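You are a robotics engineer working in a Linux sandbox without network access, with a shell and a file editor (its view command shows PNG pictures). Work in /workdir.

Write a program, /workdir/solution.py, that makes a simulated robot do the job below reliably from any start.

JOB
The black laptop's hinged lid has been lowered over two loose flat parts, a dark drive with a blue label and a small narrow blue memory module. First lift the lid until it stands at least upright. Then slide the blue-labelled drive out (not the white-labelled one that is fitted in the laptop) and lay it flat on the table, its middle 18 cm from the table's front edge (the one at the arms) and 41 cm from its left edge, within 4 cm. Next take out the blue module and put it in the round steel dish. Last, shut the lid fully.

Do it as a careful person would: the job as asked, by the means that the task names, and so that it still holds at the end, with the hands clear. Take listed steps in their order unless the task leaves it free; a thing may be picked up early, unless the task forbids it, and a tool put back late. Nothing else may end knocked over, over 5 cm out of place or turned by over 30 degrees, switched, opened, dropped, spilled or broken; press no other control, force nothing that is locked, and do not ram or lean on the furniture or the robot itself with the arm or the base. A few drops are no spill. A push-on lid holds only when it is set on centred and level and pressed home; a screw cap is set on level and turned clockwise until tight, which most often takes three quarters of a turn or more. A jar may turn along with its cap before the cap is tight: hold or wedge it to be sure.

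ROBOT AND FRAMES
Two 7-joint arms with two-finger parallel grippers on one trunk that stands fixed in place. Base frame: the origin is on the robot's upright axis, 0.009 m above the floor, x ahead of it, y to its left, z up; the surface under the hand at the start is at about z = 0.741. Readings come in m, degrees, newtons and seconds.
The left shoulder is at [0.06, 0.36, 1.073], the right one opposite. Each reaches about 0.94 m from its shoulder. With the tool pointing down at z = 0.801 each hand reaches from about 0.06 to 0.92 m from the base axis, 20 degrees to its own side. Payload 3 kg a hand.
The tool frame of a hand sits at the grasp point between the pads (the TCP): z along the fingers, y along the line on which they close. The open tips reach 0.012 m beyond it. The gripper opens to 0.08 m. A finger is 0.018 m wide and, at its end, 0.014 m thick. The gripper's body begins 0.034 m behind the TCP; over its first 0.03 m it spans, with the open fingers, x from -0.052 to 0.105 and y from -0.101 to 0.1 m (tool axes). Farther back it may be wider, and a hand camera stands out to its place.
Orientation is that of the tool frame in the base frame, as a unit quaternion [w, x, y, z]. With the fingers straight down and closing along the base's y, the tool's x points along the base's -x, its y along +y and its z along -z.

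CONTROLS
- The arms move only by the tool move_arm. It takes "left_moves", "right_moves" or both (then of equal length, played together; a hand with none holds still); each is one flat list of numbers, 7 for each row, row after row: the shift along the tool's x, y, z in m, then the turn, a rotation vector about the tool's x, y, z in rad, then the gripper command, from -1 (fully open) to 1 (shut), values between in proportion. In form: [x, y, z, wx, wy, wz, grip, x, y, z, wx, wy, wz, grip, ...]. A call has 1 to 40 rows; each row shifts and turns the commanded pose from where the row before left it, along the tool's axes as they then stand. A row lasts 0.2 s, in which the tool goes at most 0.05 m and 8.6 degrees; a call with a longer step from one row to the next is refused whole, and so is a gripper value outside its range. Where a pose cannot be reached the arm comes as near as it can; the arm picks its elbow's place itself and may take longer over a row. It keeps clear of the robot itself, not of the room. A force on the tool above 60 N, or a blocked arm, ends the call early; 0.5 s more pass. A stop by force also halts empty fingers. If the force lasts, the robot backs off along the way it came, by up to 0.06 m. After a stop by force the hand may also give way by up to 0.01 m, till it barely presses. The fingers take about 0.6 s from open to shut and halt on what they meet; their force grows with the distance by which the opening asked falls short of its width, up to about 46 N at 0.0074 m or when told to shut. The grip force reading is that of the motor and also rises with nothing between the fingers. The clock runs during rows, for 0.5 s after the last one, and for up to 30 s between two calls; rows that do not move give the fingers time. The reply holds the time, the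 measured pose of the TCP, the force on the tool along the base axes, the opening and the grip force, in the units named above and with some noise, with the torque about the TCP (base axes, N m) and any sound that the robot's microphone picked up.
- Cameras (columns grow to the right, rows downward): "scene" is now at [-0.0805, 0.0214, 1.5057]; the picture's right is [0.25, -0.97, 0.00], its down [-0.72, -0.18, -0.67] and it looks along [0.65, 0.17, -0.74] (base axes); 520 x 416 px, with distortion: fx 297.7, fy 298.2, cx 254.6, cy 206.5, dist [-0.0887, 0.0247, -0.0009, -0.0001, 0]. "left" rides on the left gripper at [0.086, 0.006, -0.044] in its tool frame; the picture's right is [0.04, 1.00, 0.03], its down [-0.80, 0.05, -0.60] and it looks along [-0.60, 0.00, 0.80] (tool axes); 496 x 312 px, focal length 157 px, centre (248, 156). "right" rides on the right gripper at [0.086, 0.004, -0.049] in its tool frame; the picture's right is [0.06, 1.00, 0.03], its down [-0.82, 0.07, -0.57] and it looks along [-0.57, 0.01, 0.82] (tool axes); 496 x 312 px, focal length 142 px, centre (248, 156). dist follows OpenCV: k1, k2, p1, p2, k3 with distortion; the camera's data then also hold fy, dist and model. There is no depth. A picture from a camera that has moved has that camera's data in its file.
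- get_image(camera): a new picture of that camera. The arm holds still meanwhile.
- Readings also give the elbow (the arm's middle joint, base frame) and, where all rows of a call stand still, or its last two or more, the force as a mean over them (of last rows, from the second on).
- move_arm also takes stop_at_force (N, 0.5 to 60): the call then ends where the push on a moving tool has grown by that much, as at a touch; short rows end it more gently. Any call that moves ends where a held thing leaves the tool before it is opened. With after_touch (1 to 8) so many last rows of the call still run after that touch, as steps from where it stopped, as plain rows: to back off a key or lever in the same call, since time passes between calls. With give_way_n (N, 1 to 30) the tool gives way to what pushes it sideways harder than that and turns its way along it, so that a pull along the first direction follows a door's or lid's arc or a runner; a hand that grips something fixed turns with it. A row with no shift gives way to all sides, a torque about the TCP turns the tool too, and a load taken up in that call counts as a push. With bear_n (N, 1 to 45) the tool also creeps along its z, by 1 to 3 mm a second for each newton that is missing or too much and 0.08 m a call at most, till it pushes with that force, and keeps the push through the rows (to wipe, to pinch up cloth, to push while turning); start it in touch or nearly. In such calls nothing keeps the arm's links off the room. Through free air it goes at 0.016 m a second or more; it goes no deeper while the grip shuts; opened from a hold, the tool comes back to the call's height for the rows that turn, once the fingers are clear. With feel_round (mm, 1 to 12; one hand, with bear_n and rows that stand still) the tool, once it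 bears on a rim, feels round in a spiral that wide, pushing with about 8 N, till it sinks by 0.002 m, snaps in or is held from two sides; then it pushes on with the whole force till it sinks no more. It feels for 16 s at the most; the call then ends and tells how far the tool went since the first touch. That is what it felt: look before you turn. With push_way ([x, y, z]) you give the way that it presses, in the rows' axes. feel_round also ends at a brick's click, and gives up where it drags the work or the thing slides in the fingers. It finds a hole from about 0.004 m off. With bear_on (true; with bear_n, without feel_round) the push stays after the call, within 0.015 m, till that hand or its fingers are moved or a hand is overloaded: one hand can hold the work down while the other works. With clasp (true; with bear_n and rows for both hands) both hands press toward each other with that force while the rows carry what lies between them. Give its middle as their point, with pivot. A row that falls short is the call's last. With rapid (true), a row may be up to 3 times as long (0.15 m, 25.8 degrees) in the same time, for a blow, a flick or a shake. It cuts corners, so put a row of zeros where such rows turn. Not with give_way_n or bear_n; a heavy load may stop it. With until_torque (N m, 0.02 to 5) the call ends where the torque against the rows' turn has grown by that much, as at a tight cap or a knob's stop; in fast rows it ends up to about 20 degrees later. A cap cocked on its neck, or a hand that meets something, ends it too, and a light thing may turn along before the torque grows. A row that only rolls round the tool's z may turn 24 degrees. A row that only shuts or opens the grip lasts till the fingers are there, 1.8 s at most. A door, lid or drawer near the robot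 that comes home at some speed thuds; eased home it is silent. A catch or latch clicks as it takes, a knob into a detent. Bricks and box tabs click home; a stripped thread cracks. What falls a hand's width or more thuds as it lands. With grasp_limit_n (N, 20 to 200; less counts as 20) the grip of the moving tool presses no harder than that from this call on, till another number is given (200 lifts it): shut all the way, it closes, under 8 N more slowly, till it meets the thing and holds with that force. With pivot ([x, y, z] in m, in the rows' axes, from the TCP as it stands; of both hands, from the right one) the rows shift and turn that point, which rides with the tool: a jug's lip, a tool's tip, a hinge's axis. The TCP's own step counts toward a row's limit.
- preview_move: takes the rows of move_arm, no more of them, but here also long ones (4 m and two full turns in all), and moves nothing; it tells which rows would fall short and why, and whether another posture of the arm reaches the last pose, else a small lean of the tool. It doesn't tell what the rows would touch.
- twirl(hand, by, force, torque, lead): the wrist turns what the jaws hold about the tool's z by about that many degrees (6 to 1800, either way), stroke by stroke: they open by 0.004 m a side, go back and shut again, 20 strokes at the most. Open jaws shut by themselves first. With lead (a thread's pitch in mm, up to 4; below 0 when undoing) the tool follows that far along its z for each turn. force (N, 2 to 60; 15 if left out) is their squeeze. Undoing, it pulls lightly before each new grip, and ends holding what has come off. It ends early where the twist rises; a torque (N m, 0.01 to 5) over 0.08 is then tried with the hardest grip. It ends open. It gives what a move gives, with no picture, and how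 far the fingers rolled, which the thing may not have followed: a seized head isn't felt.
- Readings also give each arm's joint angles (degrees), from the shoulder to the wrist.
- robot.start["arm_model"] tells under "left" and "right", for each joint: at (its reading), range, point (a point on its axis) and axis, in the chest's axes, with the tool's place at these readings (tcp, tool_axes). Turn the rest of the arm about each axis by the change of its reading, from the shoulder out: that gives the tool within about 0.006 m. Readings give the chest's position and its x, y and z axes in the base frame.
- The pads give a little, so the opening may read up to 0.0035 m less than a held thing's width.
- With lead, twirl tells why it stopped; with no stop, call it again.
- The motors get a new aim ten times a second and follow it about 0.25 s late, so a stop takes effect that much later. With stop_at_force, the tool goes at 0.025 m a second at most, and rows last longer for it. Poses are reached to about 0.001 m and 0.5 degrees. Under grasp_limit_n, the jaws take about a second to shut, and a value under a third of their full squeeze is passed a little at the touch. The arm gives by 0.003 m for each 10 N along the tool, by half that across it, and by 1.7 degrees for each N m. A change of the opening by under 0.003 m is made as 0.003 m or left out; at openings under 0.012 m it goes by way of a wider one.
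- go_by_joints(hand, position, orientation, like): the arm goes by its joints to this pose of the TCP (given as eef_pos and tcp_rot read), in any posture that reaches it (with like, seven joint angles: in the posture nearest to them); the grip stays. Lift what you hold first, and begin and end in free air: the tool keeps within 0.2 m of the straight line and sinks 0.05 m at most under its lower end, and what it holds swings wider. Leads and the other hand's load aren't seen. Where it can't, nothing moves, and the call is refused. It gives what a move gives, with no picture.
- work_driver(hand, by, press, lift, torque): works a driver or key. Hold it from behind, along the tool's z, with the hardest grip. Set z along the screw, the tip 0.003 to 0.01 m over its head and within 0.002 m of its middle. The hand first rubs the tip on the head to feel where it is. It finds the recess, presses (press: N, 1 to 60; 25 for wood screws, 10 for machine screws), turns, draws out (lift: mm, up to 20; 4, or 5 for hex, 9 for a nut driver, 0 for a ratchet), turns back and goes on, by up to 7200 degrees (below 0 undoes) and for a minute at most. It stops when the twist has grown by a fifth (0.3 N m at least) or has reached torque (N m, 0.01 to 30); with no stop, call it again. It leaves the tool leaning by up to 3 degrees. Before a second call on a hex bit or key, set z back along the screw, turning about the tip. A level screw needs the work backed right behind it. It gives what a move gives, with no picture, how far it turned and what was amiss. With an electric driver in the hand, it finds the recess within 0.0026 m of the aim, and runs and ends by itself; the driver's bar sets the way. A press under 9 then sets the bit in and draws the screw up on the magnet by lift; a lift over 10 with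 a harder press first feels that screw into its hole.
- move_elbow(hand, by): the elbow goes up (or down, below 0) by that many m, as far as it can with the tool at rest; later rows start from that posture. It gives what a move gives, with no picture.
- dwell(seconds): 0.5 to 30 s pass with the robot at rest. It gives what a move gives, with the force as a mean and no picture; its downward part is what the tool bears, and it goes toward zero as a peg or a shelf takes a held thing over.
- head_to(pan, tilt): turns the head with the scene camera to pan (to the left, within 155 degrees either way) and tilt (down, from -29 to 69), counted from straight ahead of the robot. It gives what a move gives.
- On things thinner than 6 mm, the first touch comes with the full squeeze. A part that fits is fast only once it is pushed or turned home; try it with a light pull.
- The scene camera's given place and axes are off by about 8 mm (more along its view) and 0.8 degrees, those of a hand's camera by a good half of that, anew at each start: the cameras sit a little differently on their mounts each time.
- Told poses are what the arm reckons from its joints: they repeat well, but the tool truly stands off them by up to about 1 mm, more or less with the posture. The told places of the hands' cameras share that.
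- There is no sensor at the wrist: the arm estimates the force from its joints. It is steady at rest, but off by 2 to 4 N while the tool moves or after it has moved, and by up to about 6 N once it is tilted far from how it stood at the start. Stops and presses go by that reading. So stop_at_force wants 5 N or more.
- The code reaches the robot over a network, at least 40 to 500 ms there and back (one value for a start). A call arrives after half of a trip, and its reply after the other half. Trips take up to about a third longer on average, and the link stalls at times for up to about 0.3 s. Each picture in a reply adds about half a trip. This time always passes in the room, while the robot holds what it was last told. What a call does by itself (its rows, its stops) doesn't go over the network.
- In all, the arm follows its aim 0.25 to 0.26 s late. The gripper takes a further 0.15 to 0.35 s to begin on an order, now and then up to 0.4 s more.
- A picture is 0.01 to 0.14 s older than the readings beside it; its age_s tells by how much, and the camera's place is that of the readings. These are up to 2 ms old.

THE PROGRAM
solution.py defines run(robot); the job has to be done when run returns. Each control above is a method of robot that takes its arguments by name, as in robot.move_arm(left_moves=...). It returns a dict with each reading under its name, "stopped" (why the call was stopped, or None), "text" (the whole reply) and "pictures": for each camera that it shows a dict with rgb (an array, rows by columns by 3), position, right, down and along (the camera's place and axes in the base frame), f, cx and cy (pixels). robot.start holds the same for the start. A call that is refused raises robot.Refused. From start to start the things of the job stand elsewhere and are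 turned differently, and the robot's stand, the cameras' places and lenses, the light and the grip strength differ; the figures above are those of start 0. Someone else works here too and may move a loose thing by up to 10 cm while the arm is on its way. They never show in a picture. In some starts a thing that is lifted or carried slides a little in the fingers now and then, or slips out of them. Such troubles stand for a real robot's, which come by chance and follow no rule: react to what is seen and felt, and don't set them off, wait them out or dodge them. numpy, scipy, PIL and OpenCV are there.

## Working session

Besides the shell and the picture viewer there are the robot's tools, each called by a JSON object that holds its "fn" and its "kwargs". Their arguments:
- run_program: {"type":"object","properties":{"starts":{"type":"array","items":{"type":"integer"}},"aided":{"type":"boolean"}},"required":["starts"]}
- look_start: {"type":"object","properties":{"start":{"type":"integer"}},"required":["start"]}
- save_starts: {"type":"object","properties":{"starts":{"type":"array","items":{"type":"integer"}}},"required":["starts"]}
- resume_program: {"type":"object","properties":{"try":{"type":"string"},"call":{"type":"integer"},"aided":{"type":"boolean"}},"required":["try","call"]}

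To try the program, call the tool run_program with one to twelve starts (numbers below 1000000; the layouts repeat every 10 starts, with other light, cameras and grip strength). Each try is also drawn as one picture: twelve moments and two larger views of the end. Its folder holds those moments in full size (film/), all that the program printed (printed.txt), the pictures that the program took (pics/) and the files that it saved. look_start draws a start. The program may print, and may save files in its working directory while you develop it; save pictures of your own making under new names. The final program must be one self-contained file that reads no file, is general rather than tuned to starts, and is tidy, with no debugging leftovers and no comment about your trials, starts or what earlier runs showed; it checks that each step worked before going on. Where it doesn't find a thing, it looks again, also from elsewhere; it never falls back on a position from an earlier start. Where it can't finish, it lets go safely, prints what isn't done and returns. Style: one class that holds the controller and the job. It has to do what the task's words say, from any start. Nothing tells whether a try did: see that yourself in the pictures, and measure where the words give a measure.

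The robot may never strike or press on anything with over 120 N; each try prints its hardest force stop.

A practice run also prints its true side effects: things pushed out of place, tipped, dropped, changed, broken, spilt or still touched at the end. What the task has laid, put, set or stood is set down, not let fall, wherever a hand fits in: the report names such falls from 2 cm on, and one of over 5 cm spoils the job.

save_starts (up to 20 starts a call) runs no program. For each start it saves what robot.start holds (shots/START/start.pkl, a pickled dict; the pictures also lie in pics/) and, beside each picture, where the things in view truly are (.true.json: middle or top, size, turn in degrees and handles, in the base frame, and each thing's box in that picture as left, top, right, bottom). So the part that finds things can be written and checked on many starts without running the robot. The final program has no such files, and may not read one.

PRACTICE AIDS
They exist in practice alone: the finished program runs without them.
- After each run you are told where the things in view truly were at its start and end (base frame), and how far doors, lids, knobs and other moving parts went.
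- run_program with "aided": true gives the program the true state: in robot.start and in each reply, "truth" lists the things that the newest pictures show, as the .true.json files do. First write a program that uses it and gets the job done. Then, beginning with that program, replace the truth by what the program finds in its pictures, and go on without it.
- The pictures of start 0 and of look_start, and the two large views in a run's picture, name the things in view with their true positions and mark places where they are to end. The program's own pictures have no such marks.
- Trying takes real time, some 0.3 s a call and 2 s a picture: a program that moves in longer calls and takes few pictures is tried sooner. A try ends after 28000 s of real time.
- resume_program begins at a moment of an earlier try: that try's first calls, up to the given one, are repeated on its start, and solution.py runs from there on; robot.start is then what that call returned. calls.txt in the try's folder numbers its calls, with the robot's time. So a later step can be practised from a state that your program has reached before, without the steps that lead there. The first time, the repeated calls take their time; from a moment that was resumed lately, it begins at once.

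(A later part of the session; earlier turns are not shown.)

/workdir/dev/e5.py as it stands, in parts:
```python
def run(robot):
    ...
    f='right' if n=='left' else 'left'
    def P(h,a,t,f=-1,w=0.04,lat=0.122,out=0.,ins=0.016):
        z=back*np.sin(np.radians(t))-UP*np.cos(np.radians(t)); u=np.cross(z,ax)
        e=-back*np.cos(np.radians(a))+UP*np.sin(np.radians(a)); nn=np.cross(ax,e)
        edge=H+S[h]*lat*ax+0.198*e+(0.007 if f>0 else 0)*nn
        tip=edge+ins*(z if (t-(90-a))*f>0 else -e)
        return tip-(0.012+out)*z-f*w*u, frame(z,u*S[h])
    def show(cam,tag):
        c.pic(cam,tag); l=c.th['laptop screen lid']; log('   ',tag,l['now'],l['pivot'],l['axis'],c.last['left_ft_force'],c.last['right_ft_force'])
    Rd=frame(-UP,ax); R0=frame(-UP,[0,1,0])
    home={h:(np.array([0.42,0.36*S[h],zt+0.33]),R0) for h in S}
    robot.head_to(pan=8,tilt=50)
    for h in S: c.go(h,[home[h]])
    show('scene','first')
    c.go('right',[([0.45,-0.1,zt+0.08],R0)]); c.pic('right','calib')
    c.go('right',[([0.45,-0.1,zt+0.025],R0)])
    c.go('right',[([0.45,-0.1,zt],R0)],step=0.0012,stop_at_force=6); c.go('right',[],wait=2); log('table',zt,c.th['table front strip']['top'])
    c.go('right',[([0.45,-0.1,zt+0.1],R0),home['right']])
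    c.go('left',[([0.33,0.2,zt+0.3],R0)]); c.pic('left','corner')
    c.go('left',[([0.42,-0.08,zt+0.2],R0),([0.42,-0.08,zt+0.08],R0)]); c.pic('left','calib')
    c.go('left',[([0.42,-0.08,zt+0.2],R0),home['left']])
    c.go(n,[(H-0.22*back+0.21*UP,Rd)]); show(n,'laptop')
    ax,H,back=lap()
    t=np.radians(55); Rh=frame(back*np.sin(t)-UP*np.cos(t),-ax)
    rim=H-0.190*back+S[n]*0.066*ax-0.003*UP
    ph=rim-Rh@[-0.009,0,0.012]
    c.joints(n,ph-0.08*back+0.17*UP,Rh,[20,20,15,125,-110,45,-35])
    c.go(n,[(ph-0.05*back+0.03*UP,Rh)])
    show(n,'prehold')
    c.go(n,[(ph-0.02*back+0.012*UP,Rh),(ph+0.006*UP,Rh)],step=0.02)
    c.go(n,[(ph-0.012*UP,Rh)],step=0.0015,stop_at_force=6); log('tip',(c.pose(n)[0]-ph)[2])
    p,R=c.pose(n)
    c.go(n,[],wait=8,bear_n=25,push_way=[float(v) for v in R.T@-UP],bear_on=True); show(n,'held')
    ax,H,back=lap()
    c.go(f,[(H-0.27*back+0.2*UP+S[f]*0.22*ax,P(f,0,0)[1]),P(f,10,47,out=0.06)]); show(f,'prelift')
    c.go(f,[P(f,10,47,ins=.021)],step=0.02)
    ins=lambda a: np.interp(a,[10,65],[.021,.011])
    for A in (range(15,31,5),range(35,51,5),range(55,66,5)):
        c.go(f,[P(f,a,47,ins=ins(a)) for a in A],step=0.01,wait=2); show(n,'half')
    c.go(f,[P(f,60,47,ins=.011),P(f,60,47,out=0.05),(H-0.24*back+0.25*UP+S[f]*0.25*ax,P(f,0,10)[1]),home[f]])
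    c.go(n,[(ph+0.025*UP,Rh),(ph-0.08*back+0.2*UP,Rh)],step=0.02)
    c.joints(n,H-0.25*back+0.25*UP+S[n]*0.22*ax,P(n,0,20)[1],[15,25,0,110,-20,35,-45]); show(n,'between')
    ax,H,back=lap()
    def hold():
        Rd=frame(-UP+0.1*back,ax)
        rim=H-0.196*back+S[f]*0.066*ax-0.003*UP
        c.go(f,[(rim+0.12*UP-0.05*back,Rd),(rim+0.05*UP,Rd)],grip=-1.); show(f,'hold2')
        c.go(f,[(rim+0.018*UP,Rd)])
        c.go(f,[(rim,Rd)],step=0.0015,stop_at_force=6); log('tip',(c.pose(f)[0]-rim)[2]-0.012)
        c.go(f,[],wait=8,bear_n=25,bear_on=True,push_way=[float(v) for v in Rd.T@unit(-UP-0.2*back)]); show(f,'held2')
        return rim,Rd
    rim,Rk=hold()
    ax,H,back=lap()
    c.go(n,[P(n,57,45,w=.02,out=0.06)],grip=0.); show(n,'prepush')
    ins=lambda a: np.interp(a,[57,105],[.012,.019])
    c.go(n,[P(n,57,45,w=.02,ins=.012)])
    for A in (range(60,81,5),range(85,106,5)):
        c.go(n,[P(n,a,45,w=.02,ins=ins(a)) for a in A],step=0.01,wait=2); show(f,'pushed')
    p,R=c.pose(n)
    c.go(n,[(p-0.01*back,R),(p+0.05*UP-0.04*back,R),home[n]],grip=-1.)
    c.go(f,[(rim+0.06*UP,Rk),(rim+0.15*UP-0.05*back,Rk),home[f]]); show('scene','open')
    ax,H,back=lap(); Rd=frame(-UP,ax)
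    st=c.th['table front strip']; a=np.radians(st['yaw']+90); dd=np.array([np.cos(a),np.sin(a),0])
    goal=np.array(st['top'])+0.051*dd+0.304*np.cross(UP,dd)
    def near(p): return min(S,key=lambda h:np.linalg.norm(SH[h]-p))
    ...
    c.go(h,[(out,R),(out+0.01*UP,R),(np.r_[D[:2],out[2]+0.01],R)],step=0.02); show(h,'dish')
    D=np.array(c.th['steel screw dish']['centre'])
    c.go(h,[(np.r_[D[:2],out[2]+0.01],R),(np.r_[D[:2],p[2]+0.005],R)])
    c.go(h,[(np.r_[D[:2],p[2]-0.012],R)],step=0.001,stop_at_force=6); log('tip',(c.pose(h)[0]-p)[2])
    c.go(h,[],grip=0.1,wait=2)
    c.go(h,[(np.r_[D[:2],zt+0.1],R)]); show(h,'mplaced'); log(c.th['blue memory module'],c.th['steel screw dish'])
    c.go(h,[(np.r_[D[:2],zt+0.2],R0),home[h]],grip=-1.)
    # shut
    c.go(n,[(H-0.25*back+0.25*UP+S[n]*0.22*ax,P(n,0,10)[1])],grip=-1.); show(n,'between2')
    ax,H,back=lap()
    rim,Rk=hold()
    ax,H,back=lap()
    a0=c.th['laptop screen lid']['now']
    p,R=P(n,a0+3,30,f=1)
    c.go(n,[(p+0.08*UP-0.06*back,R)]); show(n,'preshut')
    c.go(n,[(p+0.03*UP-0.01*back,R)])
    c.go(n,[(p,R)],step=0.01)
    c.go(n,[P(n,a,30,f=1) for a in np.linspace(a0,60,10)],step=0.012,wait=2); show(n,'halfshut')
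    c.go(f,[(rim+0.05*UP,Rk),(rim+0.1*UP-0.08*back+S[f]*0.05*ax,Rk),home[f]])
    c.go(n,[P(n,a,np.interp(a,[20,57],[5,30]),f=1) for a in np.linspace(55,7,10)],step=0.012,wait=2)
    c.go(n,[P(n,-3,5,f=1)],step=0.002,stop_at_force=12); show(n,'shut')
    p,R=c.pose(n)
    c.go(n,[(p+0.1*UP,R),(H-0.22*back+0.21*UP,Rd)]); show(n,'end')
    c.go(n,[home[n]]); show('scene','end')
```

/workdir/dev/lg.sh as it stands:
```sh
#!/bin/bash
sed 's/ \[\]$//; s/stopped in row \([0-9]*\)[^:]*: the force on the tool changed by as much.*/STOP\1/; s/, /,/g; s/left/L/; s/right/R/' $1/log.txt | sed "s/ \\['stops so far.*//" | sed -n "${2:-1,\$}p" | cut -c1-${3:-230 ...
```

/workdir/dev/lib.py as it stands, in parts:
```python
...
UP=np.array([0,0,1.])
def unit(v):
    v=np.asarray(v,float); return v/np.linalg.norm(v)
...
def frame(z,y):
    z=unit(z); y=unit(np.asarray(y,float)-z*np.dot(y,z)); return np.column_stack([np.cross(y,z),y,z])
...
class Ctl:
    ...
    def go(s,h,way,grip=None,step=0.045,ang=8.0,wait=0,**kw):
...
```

```bash
cd /workdir; sed -i 's/s\/left\/L\/;/s\/ q \\[[^]]*\\]\/\/; s\/left\/L\/;/' dev/lg.sh; bash dev/lg.sh runs/008_start7 5,200 140
```

```text
t11.0 R p [ 0.4511 -0.1001  0.774 ] err ([1.1,-0.1,0.0],0.2) F [-0.1,-1.2,2.2] w 0.0801 0.1  
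t14.4 R p [ 0.4492 -0.0995  0.7614] err ([-0.8,0.5,12.4],0.2) F [-0.1,-0.7,1.4] w 0.0801 0.0 STOP13
t15.7 R p [ 0.4491 -0.0996  0.7614] err None F [-0.13,-0.85,1.46] w 0.0801 0.0  
table 0.749 [0.434,-0.339,0.749]
t18.5 R p [ 0.4198 -0.3609  1.077 ] err ([-0.2,-0.9,-2.0],0.5) F [-0.2,-0.2,-0.7] w 0.0801 0.1  
t20.4 L p [0.3294 0.2    1.0488] err ([-0.6,0.0,-0.2],0.5) F [-1.2,-0.1,-0.8] w 0.0801 0.0  
t23.7 L p [ 0.4171 -0.0821  0.8307] err ([-2.9,-2.1,1.7],0.4) F [-1.6,1.7,1.9] w 0.0801 0.0  
t27.8 L p [0.4211 0.3612 1.0773] err ([1.1,1.2,-1.7],0.5) F [-0.9,-0.1,-0.5] w 0.0801 0.1  
t30.6 L p [0.6592 0.052  0.9734] err ([1.2,-0.2,-2.6],0.7) F [-1.0,-0.5,0.3] w 0.0801 0.1  
    laptop 15.0 [0.878,0.05,0.766] [0.01,1.0,0.0] [-1.0,-0.5,0.3] [0.6,0.2,-0.4]
t34.7 L joints [0.0007 0.0003 0.0005] [10.1,12.0,14.0,129.2,-123.8,24.7,-42.4] None
t37.2 L p [0.6334 0.1186 0.8067] err ([-0.6,0.2,-0.6],0.2) F [-0.5,-0.6,1.3] w 0.0801 0.1  
    prehold 15.0 [0.878,0.05,0.766] [0.01,1.0,0.0] [-0.5,-0.6,1.3] [-0.2,0.0,0.1]
t39.3 L p [0.6841 0.1177 0.7839] err ([0.1,-0.2,0.6],0.1) F [-1.4,-0.7,0.7] w 0.0801 0.0  
t42.1 L p [0.6844 0.1176 0.7731] err ([0.4,-0.3,7.8],0.2) F [-0.5,-1.1,3.9] w 0.0801 0.1 STOP10
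tip -0.004155285634813488
t44.5 L p [0.6874 0.1172 0.7711] err None F [-0.77,-1.17,20.85] w 0.0801 0.1  
    held 14.8 [0.878,0.05,0.766] [0.01,1.0,0.0] [-1.0,-0.7,25.4] [-0.2,-0.1,-0.1]
t49.6 R p [ 0.668  -0.0709  0.8667] err ([-0.1,-1.0,-1.1],0.4) F [0.7,-2.5,-1.7] w 0.0801 0.0  
    prelift 14.6 [0.878,0.05,0.766] [0.01,1.0,0.0] [0.5,-3.2,24.3] [0.7,-2.5,-1.7]
t51.7 R p [ 0.7158 -0.0699  0.8238] err ([0.1,0.5,0.3],0.2) F [0.9,-2.5,-0.9] w 0.0801 0.0  
t54.5 R p [ 0.7351 -0.0696  0.8839] err ([-1.4,1.0,-6.7],0.8) F [-4.25,-0.23,-16.07] w 0.0801 0.6  
    half 26.2 [0.879,0.051,0.769] [0.01,1.0,-0.02] [1.0,-1.5,25.5] [-3.9,-0.3,-16.1]
t58.0 R p [ 0.7756 -0.0698  0.9409] err ([-1.2,1.2,-3.7],0.7) F [-6.38,2.48,-19.71] w 0.0801 0.5  
    half 46.5 [0.88,0.052,0.77] [0.0,1.0,-0.02] [3.5,-4.1,24.0] [-6.2,2.3,-19.5]
t61.0 R p [ 0.8159 -0.0736  0.9734] err ([-0.4,-2.2,0.5],0.6) F [-10.36,-0.99,-15.97] w 0.0801 0.2  
    half 62.2 [0.882,0.055,0.768] [-0.02,1.0,-0.01] [8.7,-5.2,23.9] [-10.1,-1.8,-15.8]
t67.1 R p [ 0.4219 -0.3604  1.0804] err ([1.9,-0.4,1.4],1.1) F [-0.4,-0.2,0.8] w 0.0801 0.1  
t70.4 L p [0.6011 0.1183 0.9648] err ([-2.9,-0.4,-12.5],1.7) F [0.2,-0.8,0.8] w 0.0801 0.1  
t74.0 L joints [-0.0002  0.0001  0.0004] [-2.3,1.3,11.1,132.4,-7.0,26.8,-76.1] None
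    between 62.1 [0.881,0.055,0.766] [-0.02,1.0,0.0] [-1.3,-1.4,-0.2] [-0.6,-0.3,0.1]
t78.8 R p [ 0.6879 -0.0184  0.8121] err ([1.5,-3.5,-0.9],0.4) F [-0.8,-2.0,0.5] w 0.0801 0.0  
    hold2 62.1 [0.881,0.055,0.766] [-0.02,1.0,0.0] [-0.5,-0.8,-0.9] [-0.8,-2.0,0.5]
t80.6 R p [ 0.6865 -0.014   0.781 ] err ([0.1,0.9,0.0],0.1) F [-0.2,-1.4,1.0] w 0.0801 0.1  
t83.0 R p [ 0.6866 -0.0148  0.7755] err ([0.2,0.1,12.5],0.2) F [-0.3,-1.3,1.1] w 0.0801 0.1 STOP8
tip 0.0004999999999999553
t85.5 R p [ 0.6866 -0.0145  0.7753] err None F [-3.17,-5.55,22.05] w 0.0801 0.0  
    held2 62.0 [0.881,0.055,0.766] [-0.02,1.0,0.0] [0.5,-0.6,2.1] [-4.1,-6.5,25.6]
t88.3 L p [0.7429 0.1746 0.9834] err ([0.2,0.3,-0.3],0.1) F [-0.3,-0.7,2.0] w 0.04 0.0  
    prepush 61.9 [0.881,0.055,0.766] [-0.02,1.0,0.0] [-0.3,-0.7,2.0] [-2.3,-5.8,27.0]
t90.1 L p [0.783  0.1742 0.944 ] err ([0.1,-0.9,-0.6],0.2) F [0.1,0.2,0.9] w 0.04 0.2  
t93.3 L p [0.8466 0.1718 0.9674] err ([-5.9,-4.7,-1.1],1.1) F [-16.49,-4.94,-0.79] w 0.0414 6.1  
    pushed 71.5 [0.893,0.044,0.766] [0.06,1.0,0.0] [-16.2,-4.9,-0.7] [7.9,3.9,23.5]
t97.3 L p [0.9327 0.1841 0.966 ] err ([2.2,6.1,4.5],0.7) F [-17.14,-0.42,3.02] w 0.0409 4.8  
    pushed 98.4 [0.893,0.043,0.766] [0.06,1.0,0.0] [-17.0,-0.5,2.9] [7.6,3.8,23.2]
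t101.8 L p [0.4219 0.3587 1.072 ] err ([1.9,-1.3,-7.0],0.9) F [-0.4,-0.6,-0.3] w 0.0798 0.1  
t105.6 R p [ 0.4168 -0.3629  1.0648] err ([-3.2,-2.9,-14.2],1.2) F [-0.2,-0.6,0.2] w 0.0801 0.0  
    open 98.5 [0.893,0.043,0.766] [0.06,1.0,0.0] [-0.8,-0.8,-0.4] [-0.2,-0.6,0.2]
t109.4 R p [0.7029 0.0533 0.902 ] err ([-0.4,-1.1,-4.0],0.7) F [0.3,-1.7,0.9] w 0.0801 0.1  
    inside 98.5 [0.893,0.043,0.766] [0.06,1.0,0.0] [0.2,0.4,-0.3] [0.3,-1.7,0.9]
{'name': 'solid state drive','centre': [0.773,-0.023,0.762],'size': [0.07,0.1,0.007],'yaw': -170.0,'tilt': 0,'foot_top_z': [0.759,0.766]}
t115.0 R p [ 0.7734 -0.0221  0.8177] err ([0.4,0.9,0.7],0.5) F [0.5,-0.8,1.4] w 0.0801 0.0  
    drive 98.5 [0.893,0.043,0.766] [0.06,1.0,0.0] [-0.7,-0.4,0.6] [0.5,-0.8,1.4]
{'name': 'solid state drive','centre': [0.773,-0.023,0.762],'size': [0.07,0.1,0.007],'yaw': -170.0,'tilt': 0,'foot_top_z': [0.759,0.766]}
t116.6 R p [ 0.7729 -0.0227  0.7838] err ([-0.1,0.3,-0.2],0.4) F [0.2,-1.1,0.4] w 0.0801 0.0  
    drive2 98.5 [0.893,0.043,0.766] [0.06,1.0,0.0] [0.8,-0.2,-0.8] [0.2,-1.1,0.4]
t119.3 R p [ 0.773  -0.023   0.7718] err ([0.0,0.0,-0.2],0.6) F [0.8,-1.3,1.1] w 0.0801 0.0  
t121.5 R p [ 0.7729 -0.023   0.7718] err None F [0.92,-1.2,1.15] w 0.0689 27.5  
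    gripped 98.5 [0.893,0.043,0.766] [0.06,1.0,0.0] [1.0,-0.6,-1.5] [1.0,-1.1,1.1]
t123.5 R p [ 0.7727 -0.0236  0.7823] err ([-0.3,-0.6,-0.7],0.5) F [0.5,-1.5,0.4] w 0.0689 27.1  
t127.0 R p [ 0.5144 -0.0299  0.7755] err ([29.4,5.1,1.5],0.4) F [0.4,-0.8,0.8] w 0.0571 0.0 stopped in row 14 (right hand): the held thing L
    carried 98.5 [0.893,0.043,0.766] [0.06,1.0,0.0] [0.8,-0.3,1.3] [0.4,-0.8,0.8]
t131.6 R p [ 0.5015 -0.0315  0.7678] err ([16.5,3.5,13.8],0.4) F [-0.4,1.1,3.1] w 0.0 24.1 STOP16
t133.6 R p [ 0.5029 -0.0318  0.7677] err None F [0.57,0.73,3.08] w 0.0798 0.5  
t134.9 R p [ 0.4842 -0.0353  0.8473] err ([-0.8,-0.3,-1.7],0.5) F [0.6,-1.2,1.5] w 0.0798 0.0  
    placed 98.5 [0.893,0.043,0.766] [0.06,1.0,0.0] [-0.1,1.6,2.0] [0.6,-1.2,1.5]
[ 0.485 -0.035  0.749] {'name': 'solid state drive','centre': [0.58,-0.019,0.752],'size': [0.07,0.1,0.007],'yaw': -170.0,'tilt': 0,'foot_top
t140.4 R p [ 0.4193 -0.3595  1.0785] err ([-0.7,0.5,-0.5],0.3) F [-0.5,-1.6,0.3] w 0.0798 0.1  
t144.0 L p [0.704  0.0843 0.9064] err ([-1.1,-0.0,0.4],0.0) F [0.0,0.2,-0.2] w 0.0398 0.1  
    inside2 98.5 [0.893,0.043,0.766] [0.06,1.0,0.0] [0.0,0.2,-0.2] [-1.2,-1.3,1.0]
0 every row is in reach
t146.5 L p [0.8073 0.1209 0.8084] err ([0.3,-1.1,1.4],0.1) F [0.7,-0.8,0.9] w 0.0398 0.2  
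    module 98.5 [0.893,0.043,0.766] [0.06,1.0,0.0] [0.7,-0.8,0.9] [-0.7,-1.1,0.9]
{'name': 'blue memory module','centre': [0.807,0.122,0.757],'size': [0.068,0.022,0.003],'yaw': -9.0,'tilt': 2,'foot_top_z': [0.755,0.76]}
t148.8 L p [0.8071 0.1221 0.7744] err ([0.1,0.1,-0.6],0.2) F [0.5,-0.8,-0.8] w 0.0398 0.2  
    module2 98.5 [0.893,0.043,0.766] [0.06,1.0,0.0] [0.5,-0.8,-0.8] [-1.0,-1.5,0.6]
t151.8 L p [0.8069 0.1219 0.7693] err ([-0.1,-0.1,6.3],0.2) F [-0.9,1.0,0.8] w 0.0398 0.0 STOP8
tip 0.0022999999999999687
t154.4 L p [0.8071 0.1218 0.7694] err None F [-0.8,-0.19,1.21] w 0.021 17.0  
    mgripped 98.5 [0.893,0.043,0.766] [0.06,1.0,0.0] [-0.7,-0.3,1.0] [-1.1,-1.4,0.6]
{'name': 'blue memory module','centre': [0.807,0.121,0.758],'size': [0.068,0.022,0.003],'yaw': -9.0,'tilt': 2,'foot_top_z': [0.755,0.76]}
t156.3 L p [0.8066 0.1224 0.782 ] err ([-0.4,0.4,0.0],0.3) F [-0.8,-0.1,1.3] w 0.021 17.1  
    mlifted 98.5 [0.893,0.043,0.766] [0.06,1.0,0.0] [-0.8,-0.1,1.3] [-1.2,-1.3,0.7]
{'name': 'blue memory module','centre': [0.806,0.122,0.77],'size': [0.068,0.022,0.003],'yaw': -9.0,'tilt': 2,'foot_top_z': [0.768,0.773]}
t161.2 L p [0.4869 0.1474 0.7957] err ([0.9,-0.6,0.7],0.4) F [-1.2,0.5,0.1] w 0.021 17.3  
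    dish 98.5 [0.893,0.043,0.766] [0.06,1.0,0.0] [-1.2,0.5,0.1] [-0.5,-1.2,0.3]
t163.0 L p [0.4859 0.1471 0.7714] err ([-0.1,-0.9,-0.6],0.2) F [-0.7,0.6,0.6] w 0.021 17.7  
t165.8 L p [0.4864 0.1478 0.766 ] err ([0.4,-0.2,11.0],0.1) F [-1.0,0.4,1.4] w 0.021 17.1 STOP10
tip -0.0010000000000000009
t167.5 L p [0.4865 0.1478 0.766 ] err None F [-1.05,0.39,1.31] w 0.0361 0.1  
t168.7 L p [0.4859 0.1488 0.8482] err ([-0.1,0.8,-0.8],0.2) F [0.0,0.3,0.4] w 0.0361 0.2  
    mplaced 98.5 [0.893,0.043,0.766] [0.06,1.0,0.0] [0.0,0.3,0.4] [-0.4,-0.7,0.6]
{'name': 'blue memory module','centre': [0.487,0.148,0.754],'size': [0.068,0.022,0.003],'yaw': -9.0,'tilt': 0,'foot_top_z': [0.753,0.756]} {
t172.6 L p [0.421  0.3585 1.0794] err ([1.0,-1.5,0.4],0.3) F [-1.2,0.2,1.3] w 0.0795 0.2  
t175.8 L p [0.6563 0.2772 1.0164] err ([-0.3,-0.4,0.4],0.4) F [-1.4,-1.2,0.5] w 0.0795 0.1  
    between2 98.5 [0.893,0.043,0.766] [0.06,1.0,0.0] [-1.4,-1.2,0.5] [0.5,-1.3,0.8]
t180.5 R p [ 0.6927 -0.0107  0.8133] err ([-0.7,0.4,0.3],0.2) F [0.6,-0.5,0.3] w 0.0798 0.0  
    hold2 98.5 [0.893,0.043,0.766] [0.06,1.0,0.0] [-0.8,-0.5,0.8] [0.6,-0.5,0.3]
t182.1 R p [ 0.6937 -0.0111  0.7804] err ([0.3,0.0,-0.6],0.1) F [0.7,-1.0,-0.2] w 0.0798 0.1  
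t184.3 R p [ 0.6939 -0.0114  0.7753] err ([0.5,-0.3,12.3],0.2) F [-0.1,-1.0,0.6] w 0.0795 0.1 STOP6
tip 0.00029999999999997737
t186.7 R p [ 0.6938 -0.0113  0.7751] err None F [-3.02,-5.99,21.83] w 0.0798 0.1  
    held2 98.6 [0.893,0.043,0.766] [0.06,1.0,0.0] [-0.7,0.0,0.0] [-3.9,-7.0,25.5]
t189.3 L p [0.8546 0.1676 1.0157] err ([0.2,0.1,0.6],0.3) F [-1.9,0.1,1.2] w 0.0795 0.1  
    preshut 98.6 [0.893,0.043,0.766] [0.06,1.0,0.0] [-1.9,0.1,1.2] [-4.0,-6.2,25.8]
t191.2 L p [0.9042 0.1637 0.9643] err ([-0.1,-0.8,-0.8],0.4) F [-2.0,0.1,0.9] w 0.0795 0.1  
t193.2 L p [0.9145 0.1643 0.9354] err ([0.2,0.4,0.3],0.3) F [-0.8,-0.7,-1.0] w 0.0795 0.0  
t198.2 L p [0.7788 0.173  0.925 ] err ([3.8,0.7,7.5],0.9) F [10.79,-1.97,11.19] w 0.0801 2.3  
    halfshut 63.4 [0.892,0.045,0.77] [0.06,1.0,0.0] [11.0,-2.1,11.2] [-3.1,-4.5,25.1]
t202.4 R p [ 0.4194 -0.3593  1.067 ] err ([-0.6,0.7,-12.0],0.7) F [1.0,0.0,-0.2] w 0.0798 0.1  
t207.6 L p [0.6772 0.1781 0.8081] err ([-2.8,0.1,4.5],1.2) F [-0.56,0.76,15.59] w 0.0798 1.8  
t212.0 L p [0.6749 0.178  0.7805] err ([-2.8,-0.1,8.6],0.6) F [-3.1,-1.2,3.6] w 0.0795 0.0 STOP18
    shut -0.0 [0.892,0.046,0.766] [0.05,1.0,0.0] [-3.1,-1.2,3.6] [0.9,-0.4,0.5]
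t217.2 L p [0.6746 0.057  0.9764] err ([1.2,0.8,0.4],0.5) F [-1.1,0.6,-0.5] w 0.0795 0.0  
    end -0.0 [0.892,0.046,0.766] [0.05,1.0,0.0] [-1.1,0.6,-0.5] [1.8,-0.8,0.3]
t220.5 L p [0.4197 0.3596 1.0769] err ([-0.3,-0.4,-2.1],0.3) F [-1.4,-0.3,0.3] w 0.0795 0.0  
    end -0.0 [0.892,0.046,0.766] [0.05,1.0,0.0] [-1.4,-0.3,0.3] [1.4,-0.6,-0.3]
```

View /workdir/runs/008_start7/film.png

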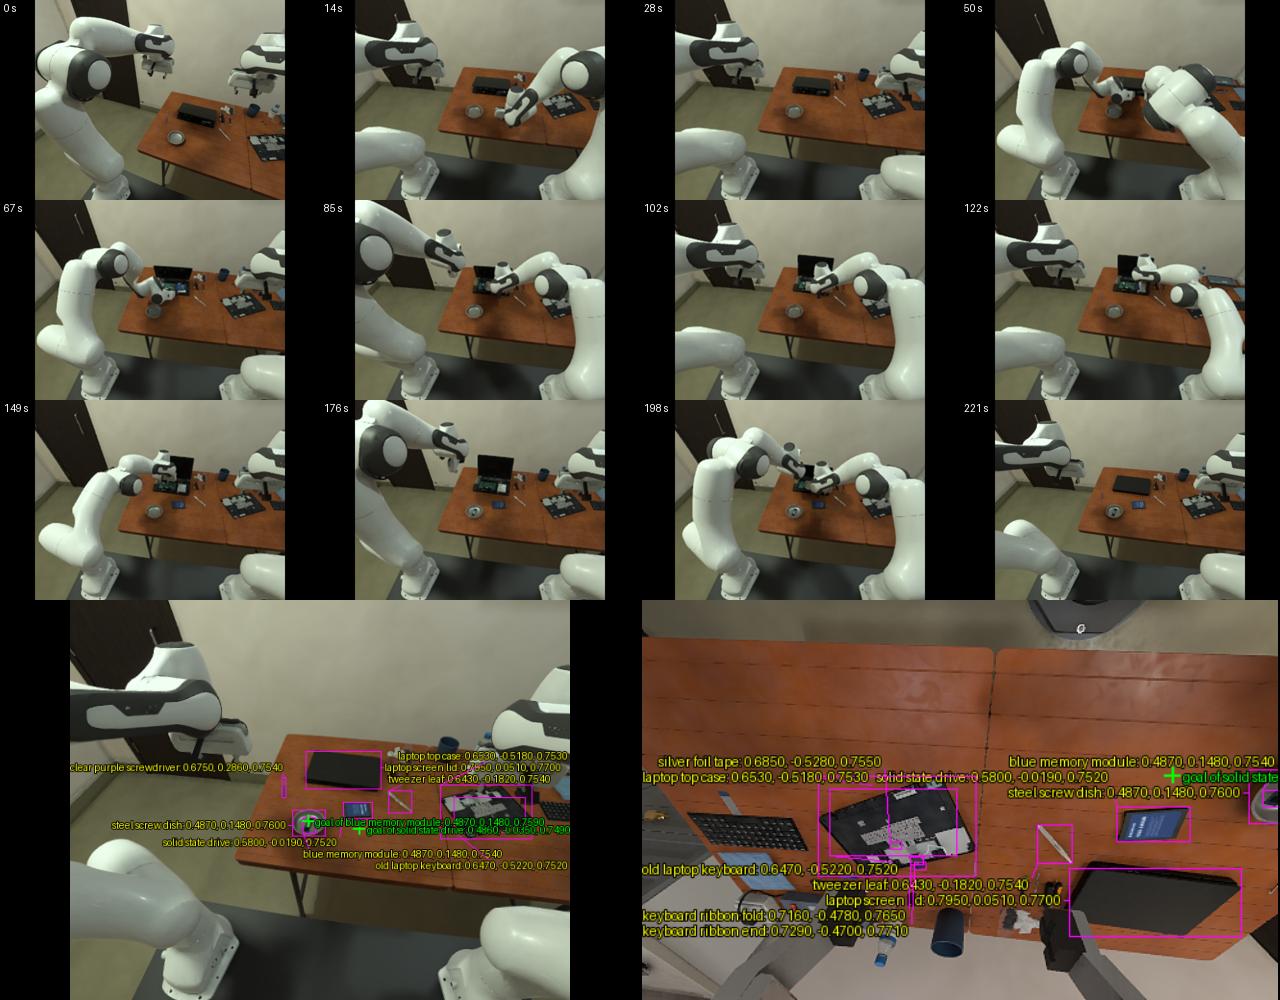

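```bash
cd /workdir; bash dev/lg.sh runs/008_start5 1,200 130 | grep -E "^ +(half|pushed|held|shut|between)|^tip|row"; cat > dev/mp.py <<'E'
import sys,pickle,numpy as np
from PIL import Image
out,cols,sc,g=sys.argv[1],int(sys.argv[2]),float(sys.argv[3]),float(sys.argv[4])
ims=[pickle.load(open(f,'rb'))['pic']['rgb'] for f in sys.argv[5:]]
ims=[Image.fromarray((255*(np.asarray(i)/255.)**g).astype('uint8')).resize((int(i.shape[1]*sc),int(i.shape[0]*sc)),Image.LANCZOS) for i in ims]
w=max(i.width for i in ims);h=max(i.height for i in ims)
M=Image.new('RGB',(w*cols,h*((len(ims)+cols-1)//cols)))
for k,i in enumerate(ims): M.paste(i,((k%cols)*w,(k//cols)*h))
M.save(out)
E
python dev/mp.py dev/m.png 3 1.3 0.7 runs/008_start7/p*_{calib,held,between,inside,drive,module,module2,dish}.pkl
```

```text
tip -0.005355285634813467
    held 14.9 [0.843,0.112,0.769] [-0.38,0.93,0.0] [-0.3,6.6,25.3] [-0.1,-0.7,-0.8]
    half 29.0 [0.843,0.112,0.769] [-0.38,0.93,0.0] [0.7,6.2,25.8] [-1.4,-0.8,-14.3]
    half 49.4 [0.844,0.115,0.769] [-0.39,0.92,0.0] [2.8,6.2,24.3] [-1.8,-0.7,-14.9]
    half 64.0 [0.844,0.115,0.769] [-0.39,0.92,0.0] [3.7,5.5,23.9] [-4.0,-0.9,-12.7]
    between 63.8 [0.843,0.115,0.769] [-0.39,0.92,0.0] [0.9,1.0,-3.3] [-0.7,-0.6,0.2]
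tip 9.99999999999994e-05
    held2 63.8 [0.843,0.115,0.769] [-0.39,0.92,0.0] [1.1,1.7,-1.4] [-2.7,-4.1,25.9]
    pushed 78.2 [0.844,0.115,0.769] [-0.38,0.92,0.0] [-12.5,2.9,-0.2] [-0.8,-2.7,24.8]
    pushed 104.6 [0.844,0.115,0.769] [-0.38,0.92,0.0] [-5.1,-2.2,1.2] [1.0,-2.7,24.3]
0 every row is in reach
tip 0.0020000000000000018
tip -0.0011999999999999789
    between2 104.7 [0.844,0.115,0.769] [-0.38,0.92,0.0] [1.0,1.3,-2.0] [0.4,0.1,-0.3]
tip 9.99999999999994e-05
    held2 104.7 [0.844,0.115,0.769] [-0.38,0.92,0.0] [0.0,1.3,-2.1] [-5.3,-2.1,26.9]
    halfshut 61.5 [0.844,0.116,0.769] [-0.39,0.92,0.0] [7.6,6.0,2.8] [-4.4,-1.4,25.2]
    shut -0.0 [0.844,0.116,0.769] [-0.39,0.92,0.0] [0.4,1.5,-0.2] [-0.5,0.0,-1.4]
```

View /workdir/dev/m.png

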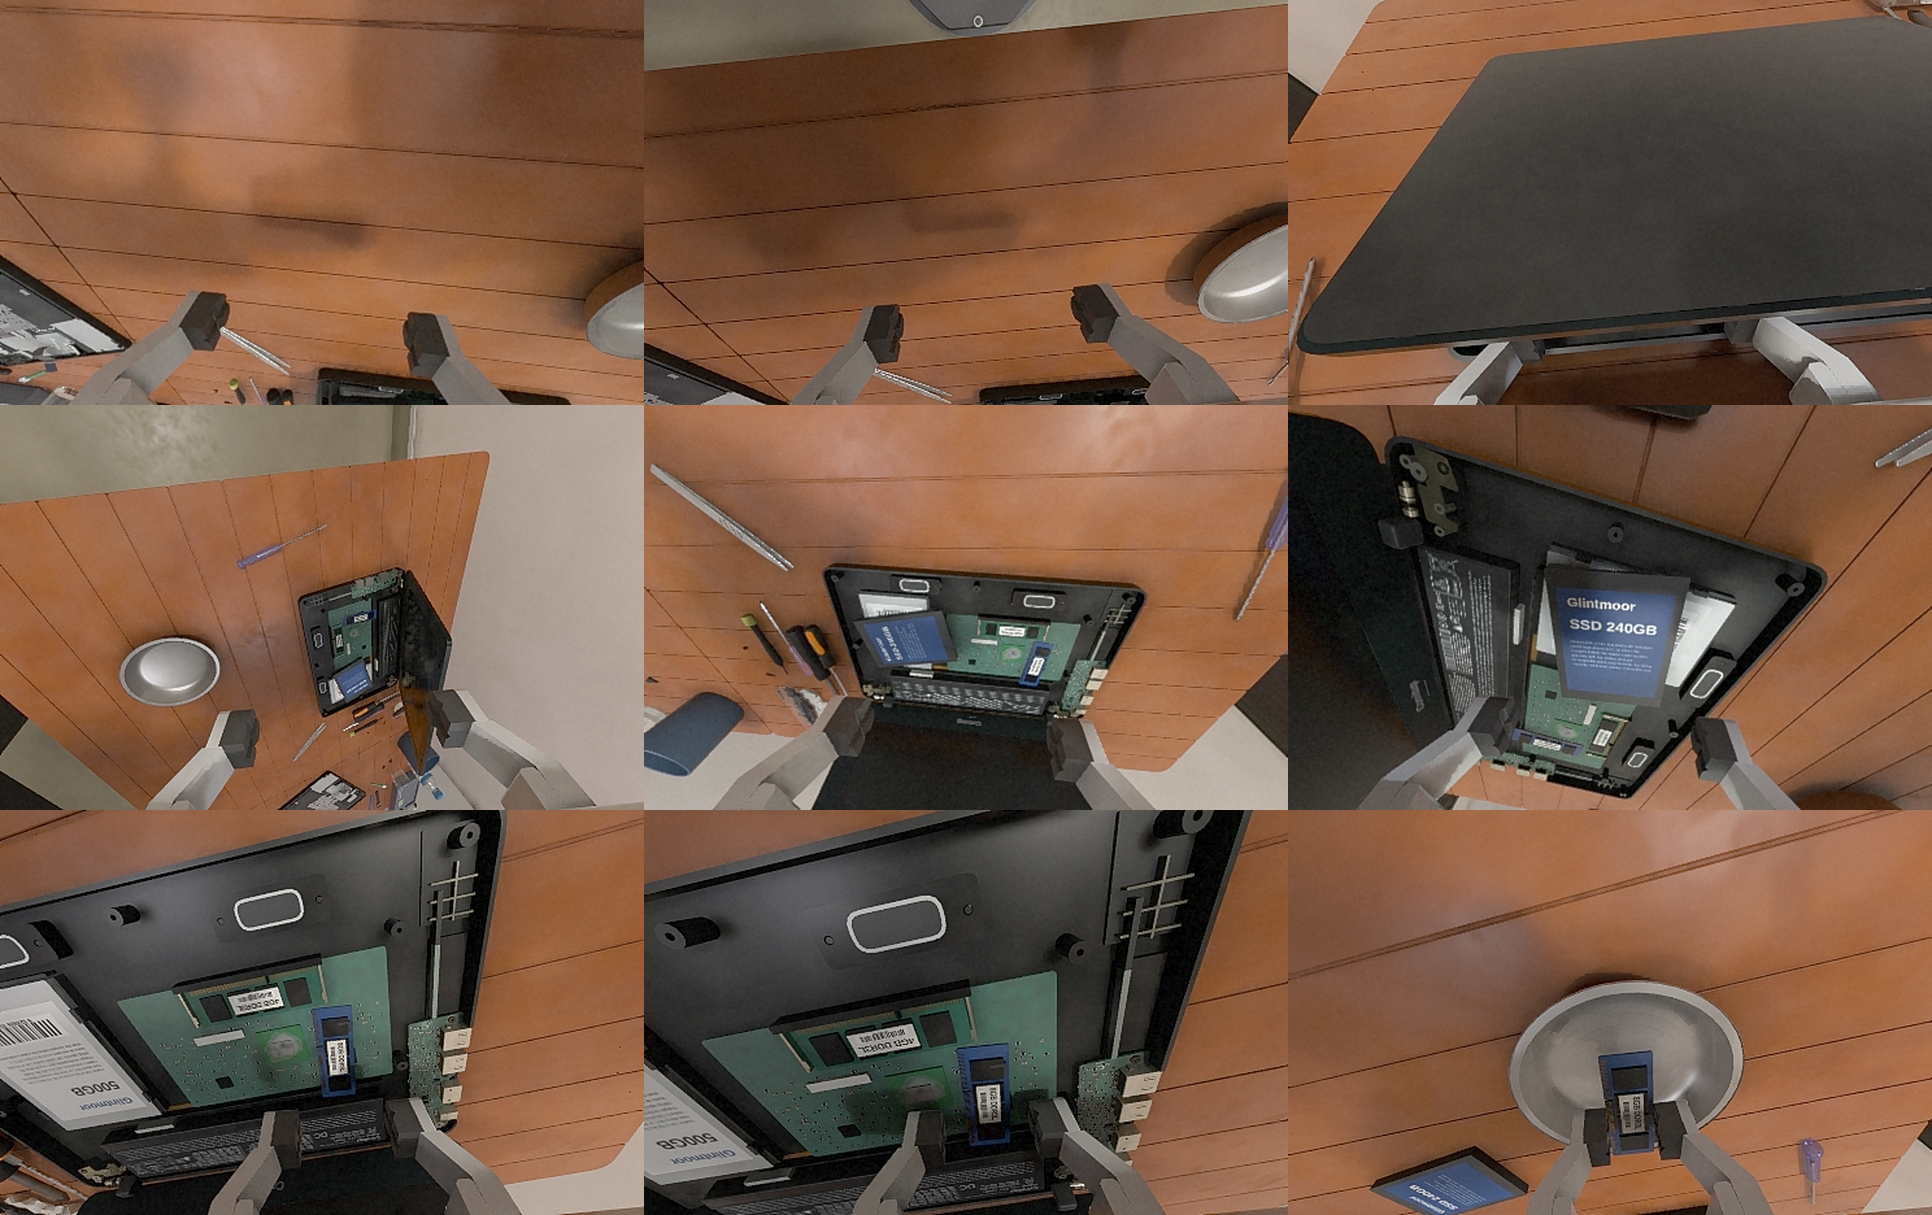

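```bash
cd /workdir; python - <<'E'
s=open('dev/e5.py').read()
s=s.replace("lat=0.122,out=0.,ins=0.016):","lat=0.085,out=0.,ins=0.016,psi=15):")
s=s.replace("        return tip-(0.012+out)*z-f*w*u, frame(z,u*S[h])","        z=unit(z-S[h]*ax*np.tan(np.radians(psi)))\n        return tip-(0.012+out)*z-f*w*u, frame(z,u*S[h])")
s=s.replace("P(f,0,0)[1]","P(f,0,0,psi=0)[1]").replace("P(f,0,10)[1]","P(f,0,10,psi=0)[1]").replace("P(n,0,20)[1]","P(n,0,20,psi=0)[1]").replace("P(n,0,10)[1]","P(n,0,20,psi=0)[1]")
s=s.replace("rim=H-0.190*back","rim=H-0.1915*back")
s=s.replace("bear_n=25,push_way=[float(v) for v in R.T@-UP]","bear_n=38,push_way=[float(v) for v in R.T@unit(-UP-0.25*back)]").replace("bear_n=25","bear_n=38")
s=s.replace("[0.45,-0.1,zt+0.08]","[0.45,-0.1,zt+0.045]").replace("[0.42,-0.08,zt+0.08]","[0.42,-0.08,zt+0.045]")
s=s.replace("for A in (range(15,31,5),range(35,51,5),range(55,66,5)):","for A in (range(15,41,5),range(45,66,5)):")
s=s.replace("for A in (range(60,81,5),range(85,106,5)):","for A in (range(60,106,5),):")
s=s.replace("p,R=P(n,a0+3,30,f=1)","p,R=P(n,a0+3,40,f=1,ins=.012)")
s=s.replace("[P(n,a,30,f=1) for a in np.linspace(a0,60,10)]","[P(n,a,40,f=1,ins=np.interp(a,[60,a0],[.019,.012])) for a in np.linspace(a0,60,10)]")
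s=s.replace("P(n,a,np.interp(a,[20,57],[5,30]),f=1)","P(n,a,np.interp(a,[15,60],[5,40]),f=1,ins=.019,psi=np.interp(a,[15,60],[0,15]))")
s=s.replace("P(n,-3,5,f=1)],step=0.002,stop_at_force=12","P(n,-3,5,f=1,ins=.019,psi=0)],step=0.002,stop_at_force=20")
s=s.replace("c.go(n,[(ph+0.025*UP,Rh),(ph-0.08","c.go(n,[(ph+0.02*UP,Rh)],step=0.01); c.go(n,[(ph+0.03*UP-0.03*back,Rh),(ph-0.08")
open('dev/e6.py','w').write(s)
E
cat dev/lib.py dev/e6.py > solution.py
```

```text
(no output)
```

{"fn": "run_program", "kwargs": {"starts": [7,19,12,13], "aided": true}}

```text
start 7: the program ran to its end; ended at 220 s after 109 calls; force stops 0; side effects: none; picture: runs/009_start7/film.png
truly, at the start (base frame, m): laptop screen lid middle [0.785, 0.051, 0.795], turned to 15.0 degrees (shut 0.0, open 130.0); solid state drive middle [0.761, -0.022, 0.762], turned -167.0 degrees; table front strip top [0.434, -0.339, 0.749], turned -90.0 degrees; steel screw dish middle [0.486, 0.148, 0.76], turned 171.0 degrees; clear purple screwdriver middle [0.675, 0.286, 0.754], turned 12.0 degrees; tweezer leaf middle [0.643, -0.182, 0.754], turned to -0.0 degrees (shut 0.0, open 3.0); steel tweezers middle [0.647, -0.178, 0.75], turned 44.0 degrees; right laptop speaker middle [0.693, -0.008, 0.756], turned -91.0 degrees
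truly, at the end (base frame, m): laptop screen lid middle [0.779, 0.056, 0.77], turned to -0.0 degrees (shut 0.0, open 130.0); table front strip top [0.434, -0.339, 0.749], turned -90.0 degrees; blue memory module middle [0.667, 0.127, 0.764], turned -5.0 degrees; steel screw dish middle [0.486, 0.137, 0.76], turned 172.0 degrees; clear purple screwdriver middle [0.675, 0.286, 0.754], turned 12.0 degrees; old laptop keyboard middle [0.647, -0.522, 0.752], turned -66.0 degrees; tweezer leaf middle [0.643, -0.182, 0.754], turned to -0.0 degrees (shut 0.0, open 3.0); steel tweezers middle [0.647, -0.178, 0.75], turned 44.0 degrees; laptop top case middle [0.653, -0.518, 0.753], turned -66.0 degrees; keyboard ribbon fold middle [0.716, -0.478, 0.765], turned to -1.6 degrees (shut 0.0, open 80.0); keyboard ribbon end middle [0.729, -0.47, 0.771], turned to -0.0 degrees (shut 0.0, open 80.0); silver foil tape middle [0.685, -0.528, 0.755], turned to -0.0 degrees (shut 0.0, open 150.0)
truly, parts that move: laptop screen lid turns from 0 (shut) to 130 (open) degrees: 15 at the start, -0 to 104.1 on the way, -0 at the end; tweezer leaf turns from 0 (shut) to 3 (open) degrees: -0 at the start, -0 to -0 on the way, -0 at the end; keyboard ribbon fold turns from 0 (shut) to 80 (open) degrees: -1.6 at the start, -1.6 to -1.6 on the way, -1.6 at the end; keyboard ribbon end turns from 0 (shut) to 80 (open) degrees: -0 at the start, -0 to -0 on the way, -0 at the end; keyboard ribbon root turns from 0 (shut) to 80 (open) degrees: -1.8 at the start, -1.8 to -1.8 on the way, -1.8 at the end; silver foil tape turns from 0 (shut) to 150 (open) degrees: -0 at the start, -0 to -0 on the way, -0 at the end

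start 19: the program ran to its end; ended at 174 s after 112 calls; force stops 0; side effects: blue memory module was let fall 3 cm into its place; picture: runs/009_start19/film.png
truly, at the start (base frame, m): laptop screen lid middle [0.799, -0.05, 0.788], turned to 15.0 degrees (shut 0.0, open 130.0); solid state drive middle [0.774, -0.126, 0.757], turned -129.0 degrees; table front strip top [0.403, -0.416, 0.743], turned -97.0 degrees; steel screw dish middle [0.502, 0.139, 0.754], turned 114.0 degrees; tweezer leaf middle [0.665, -0.311, 0.748], turned to -0.0 degrees (shut 0.0, open 3.0); steel tweezers middle [0.669, -0.308, 0.743], turned 40.0 degrees; yellow-capped precision screwdriver middle [0.751, -0.334, 0.748], turned -1.0 degrees; clear purple screwdriver middle [0.67, 0.14, 0.748], turned 37.0 degrees; right laptop speaker middle [0.719, -0.124, 0.749], turned -81.0 degrees; long black and orange screwdriver middle [0.826, -0.262, 0.751], turned -5.0 degrees; thick black screwdriver middle [0.82, -0.279, 0.752], turned -1.0 degrees
truly, at the end (base frame, m): laptop screen lid middle [0.808, -0.052, 0.765], turned to 1.0 degrees (shut 0.0, open 130.0); solid state drive middle [0.75, -0.108, 0.759], turned -138.0 degrees; table front strip top [0.403, -0.416, 0.743], turned -97.0 degrees; blue memory module middle [0.614, 0.062, 0.744], turned 177.0 degrees; steel screw dish middle [0.502, 0.14, 0.754], turned 114.0 degrees; tweezer leaf middle [0.665, -0.311, 0.748], turned to -0.0 degrees (shut 0.0, open 3.0); steel tweezers middle [0.669, -0.308, 0.743], turned 40.0 degrees; keyboard ribbon end middle [0.666, -0.552, 0.764], turned to -0.0 degrees (shut 0.0, open 80.0); keyboard ribbon fold middle [0.656, -0.563, 0.759], turned to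 -1.6 degrees (shut 0.0, open 80.0); screwdriver bit middle [0.729, -0.364, 0.745], turned 34.0 degrees
truly, parts that move: laptop screen lid turns from 0 (shut) to 130 (open) degrees: 15 at the start, 0.9 to 92.1 on the way, 1 at the end; tweezer leaf turns from 0 (shut) to 3 (open) degrees: -0 at the start, -0 to -0 on the way, -0 at the end; keyboard ribbon end turns from 0 (shut) to 80 (open) degrees: -0 at the start, -0 to -0 on the way, -0 at the end; keyboard ribbon fold turns from 0 (shut) to 80 (open) degrees: -1.6 at the start, -1.6 to -1.6 on the way, -1.6 at the end

start 12: the program ran to its end; ended at 183 s after 109 calls; force stops 0; side effects: none; picture: runs/009_start12/film.png
truly, at the start (base frame, m): laptop screen lid middle [0.789, -0.01, 0.795], turned to 15.0 degrees (shut 0.0, open 130.0); solid state drive middle [0.769, -0.082, 0.762], turned 87.0 degrees; table front strip top [0.388, -0.373, 0.749], turned -97.0 degrees; steel screw dish middle [0.501, 0.231, 0.76], turned -104.0 degrees; tweezer leaf middle [0.622, -0.33, 0.754], turned to -0.0 degrees (shut 0.0, open 3.0); steel tweezers middle [0.623, -0.325, 0.75], turned 81.0 degrees; yellow-capped precision screwdriver middle [0.746, -0.301, 0.754], turned 4.0 degrees; long black and orange screwdriver middle [0.812, -0.22, 0.757], turned -5.0 degrees
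truly, at the end (base frame, m): laptop screen lid middle [0.785, -0.009, 0.77], turned to -0.0 degrees (shut 0.0, open 130.0); solid state drive middle [0.476, -0.078, 0.753], turned 87.0 degrees; table front strip top [0.388, -0.373, 0.749], turned -97.0 degrees; blue memory module middle [0.501, 0.231, 0.754], turned -178.0 degrees; steel screw dish middle [0.501, 0.231, 0.76], turned -104.0 degrees; tweezer leaf middle [0.622, -0.33, 0.754], turned to -0.0 degrees (shut 0.0, open 3.0); steel tweezers middle [0.623, -0.325, 0.75], turned 81.0 degrees; old laptop keyboard middle [0.573, -0.588, 0.752], turned -94.0 degrees; laptop top case middle [0.58, -0.588, 0.753], turned -94.0 degrees; silver foil tape middle [0.604, -0.612, 0.755], turned to -0.0 degrees (shut 0.0, open 150.0); keyboard ribbon fold middle [0.655, -0.582, 0.765], turned to -1.6 degrees (shut 0.0, open 80.0); keyboard ribbon end middle [0.67, -0.581, 0.771], turned to -0.0 degrees (shut 0.0, open 80.0); yellow-capped precision screwdriver middle [0.746, -0.301, 0.754], turned 4.0 degrees
truly, parts that move: laptop screen lid turns from 0 (shut) to 130 (open) degrees: 15 at the start, -0 to 106.1 on the way, -0 at the end; tweezer leaf turns from 0 (shut) to 3 (open) degrees: -0 at the start, -0 to -0 on the way, -0 at the end; silver foil tape turns from 0 (shut) to 150 (open) degrees: -0 at the start, -0 to -0 on the way, -0 at the end; keyboard ribbon fold turns from 0 (shut) to 80 (open) degrees: -1.6 at the start, -1.6 to -1.6 on the way, -1.6 at the end; keyboard ribbon end turns from 0 (shut) to 80 (open) degrees: -0 at the start, -0 to -0 on the way, -0 at the end

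start 13: the program ran to its end; ended at 209 s after 109 calls; force stops 0; side effects: none; picture: runs/009_start13/film.png
truly, at the start (base frame, m): laptop screen lid middle [0.778, 0.003, 0.794], turned to 15.0 degrees (shut 0.0, open 130.0); solid state drive middle [0.714, -0.069, 0.762], turned 38.0 degrees; table front strip top [0.4, -0.374, 0.748], turned -93.0 degrees; steel screw dish middle [0.456, 0.103, 0.759], turned -63.0 degrees; clear purple screwdriver middle [0.68, 0.202, 0.753], turned 19.0 degrees; tweezer leaf middle [0.626, -0.222, 0.753], turned to -0.0 degrees (shut 0.0, open 3.0); steel tweezers middle [0.626, -0.216, 0.749], turned 88.0 degrees; left laptop speaker middle [0.714, 0.084, 0.755], turned -106.0 degrees; memory module middle [0.746, 0.054, 0.755], turned -106.0 degrees; right laptop speaker middle [0.674, -0.029, 0.755], turned -106.0 degrees; yellow-capped precision screwdriver middle [0.72, -0.291, 0.753], turned 27.0 degrees; long black and orange screwdriver middle [0.813, -0.192, 0.756], turned -1.0 degrees
truly, at the end (base frame, m): laptop screen lid middle [0.768, 0.005, 0.769], turned to -0.0 degrees (shut 0.0, open 130.0); solid state drive middle [0.466, -0.072, 0.751], turned 38.0 degrees; table front strip top [0.4, -0.374, 0.748], turned -93.0 degrees; blue memory module middle [0.457, 0.102, 0.753], turned 156.0 degrees; steel screw dish middle [0.456, 0.103, 0.759], turned -62.0 degrees; tweezer leaf middle [0.626, -0.222, 0.753], turned to -0.0 degrees (shut 0.0, open 3.0); steel tweezers middle [0.626, -0.216, 0.749], turned 88.0 degrees; clear purple screwdriver middle [0.68, 0.202, 0.753], turned 19.0 degrees; old laptop keyboard middle [0.609, -0.575, 0.751], turned -147.0 degrees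; yellow-capped precision screwdriver middle [0.72, -0.291, 0.753], turned 27.0 degrees; laptop top case middle [0.614, -0.58, 0.752], turned -147.0 degrees
truly, parts that move: laptop screen lid turns from 0 (shut) to 130 (open) degrees: 15 at the start, -0 to 105.9 on the way, -0 at the end; tweezer leaf turns from 0 (shut) to 3 (open) degrees: -0 at the start, -0 to -0 on the way, -0 at the end
```

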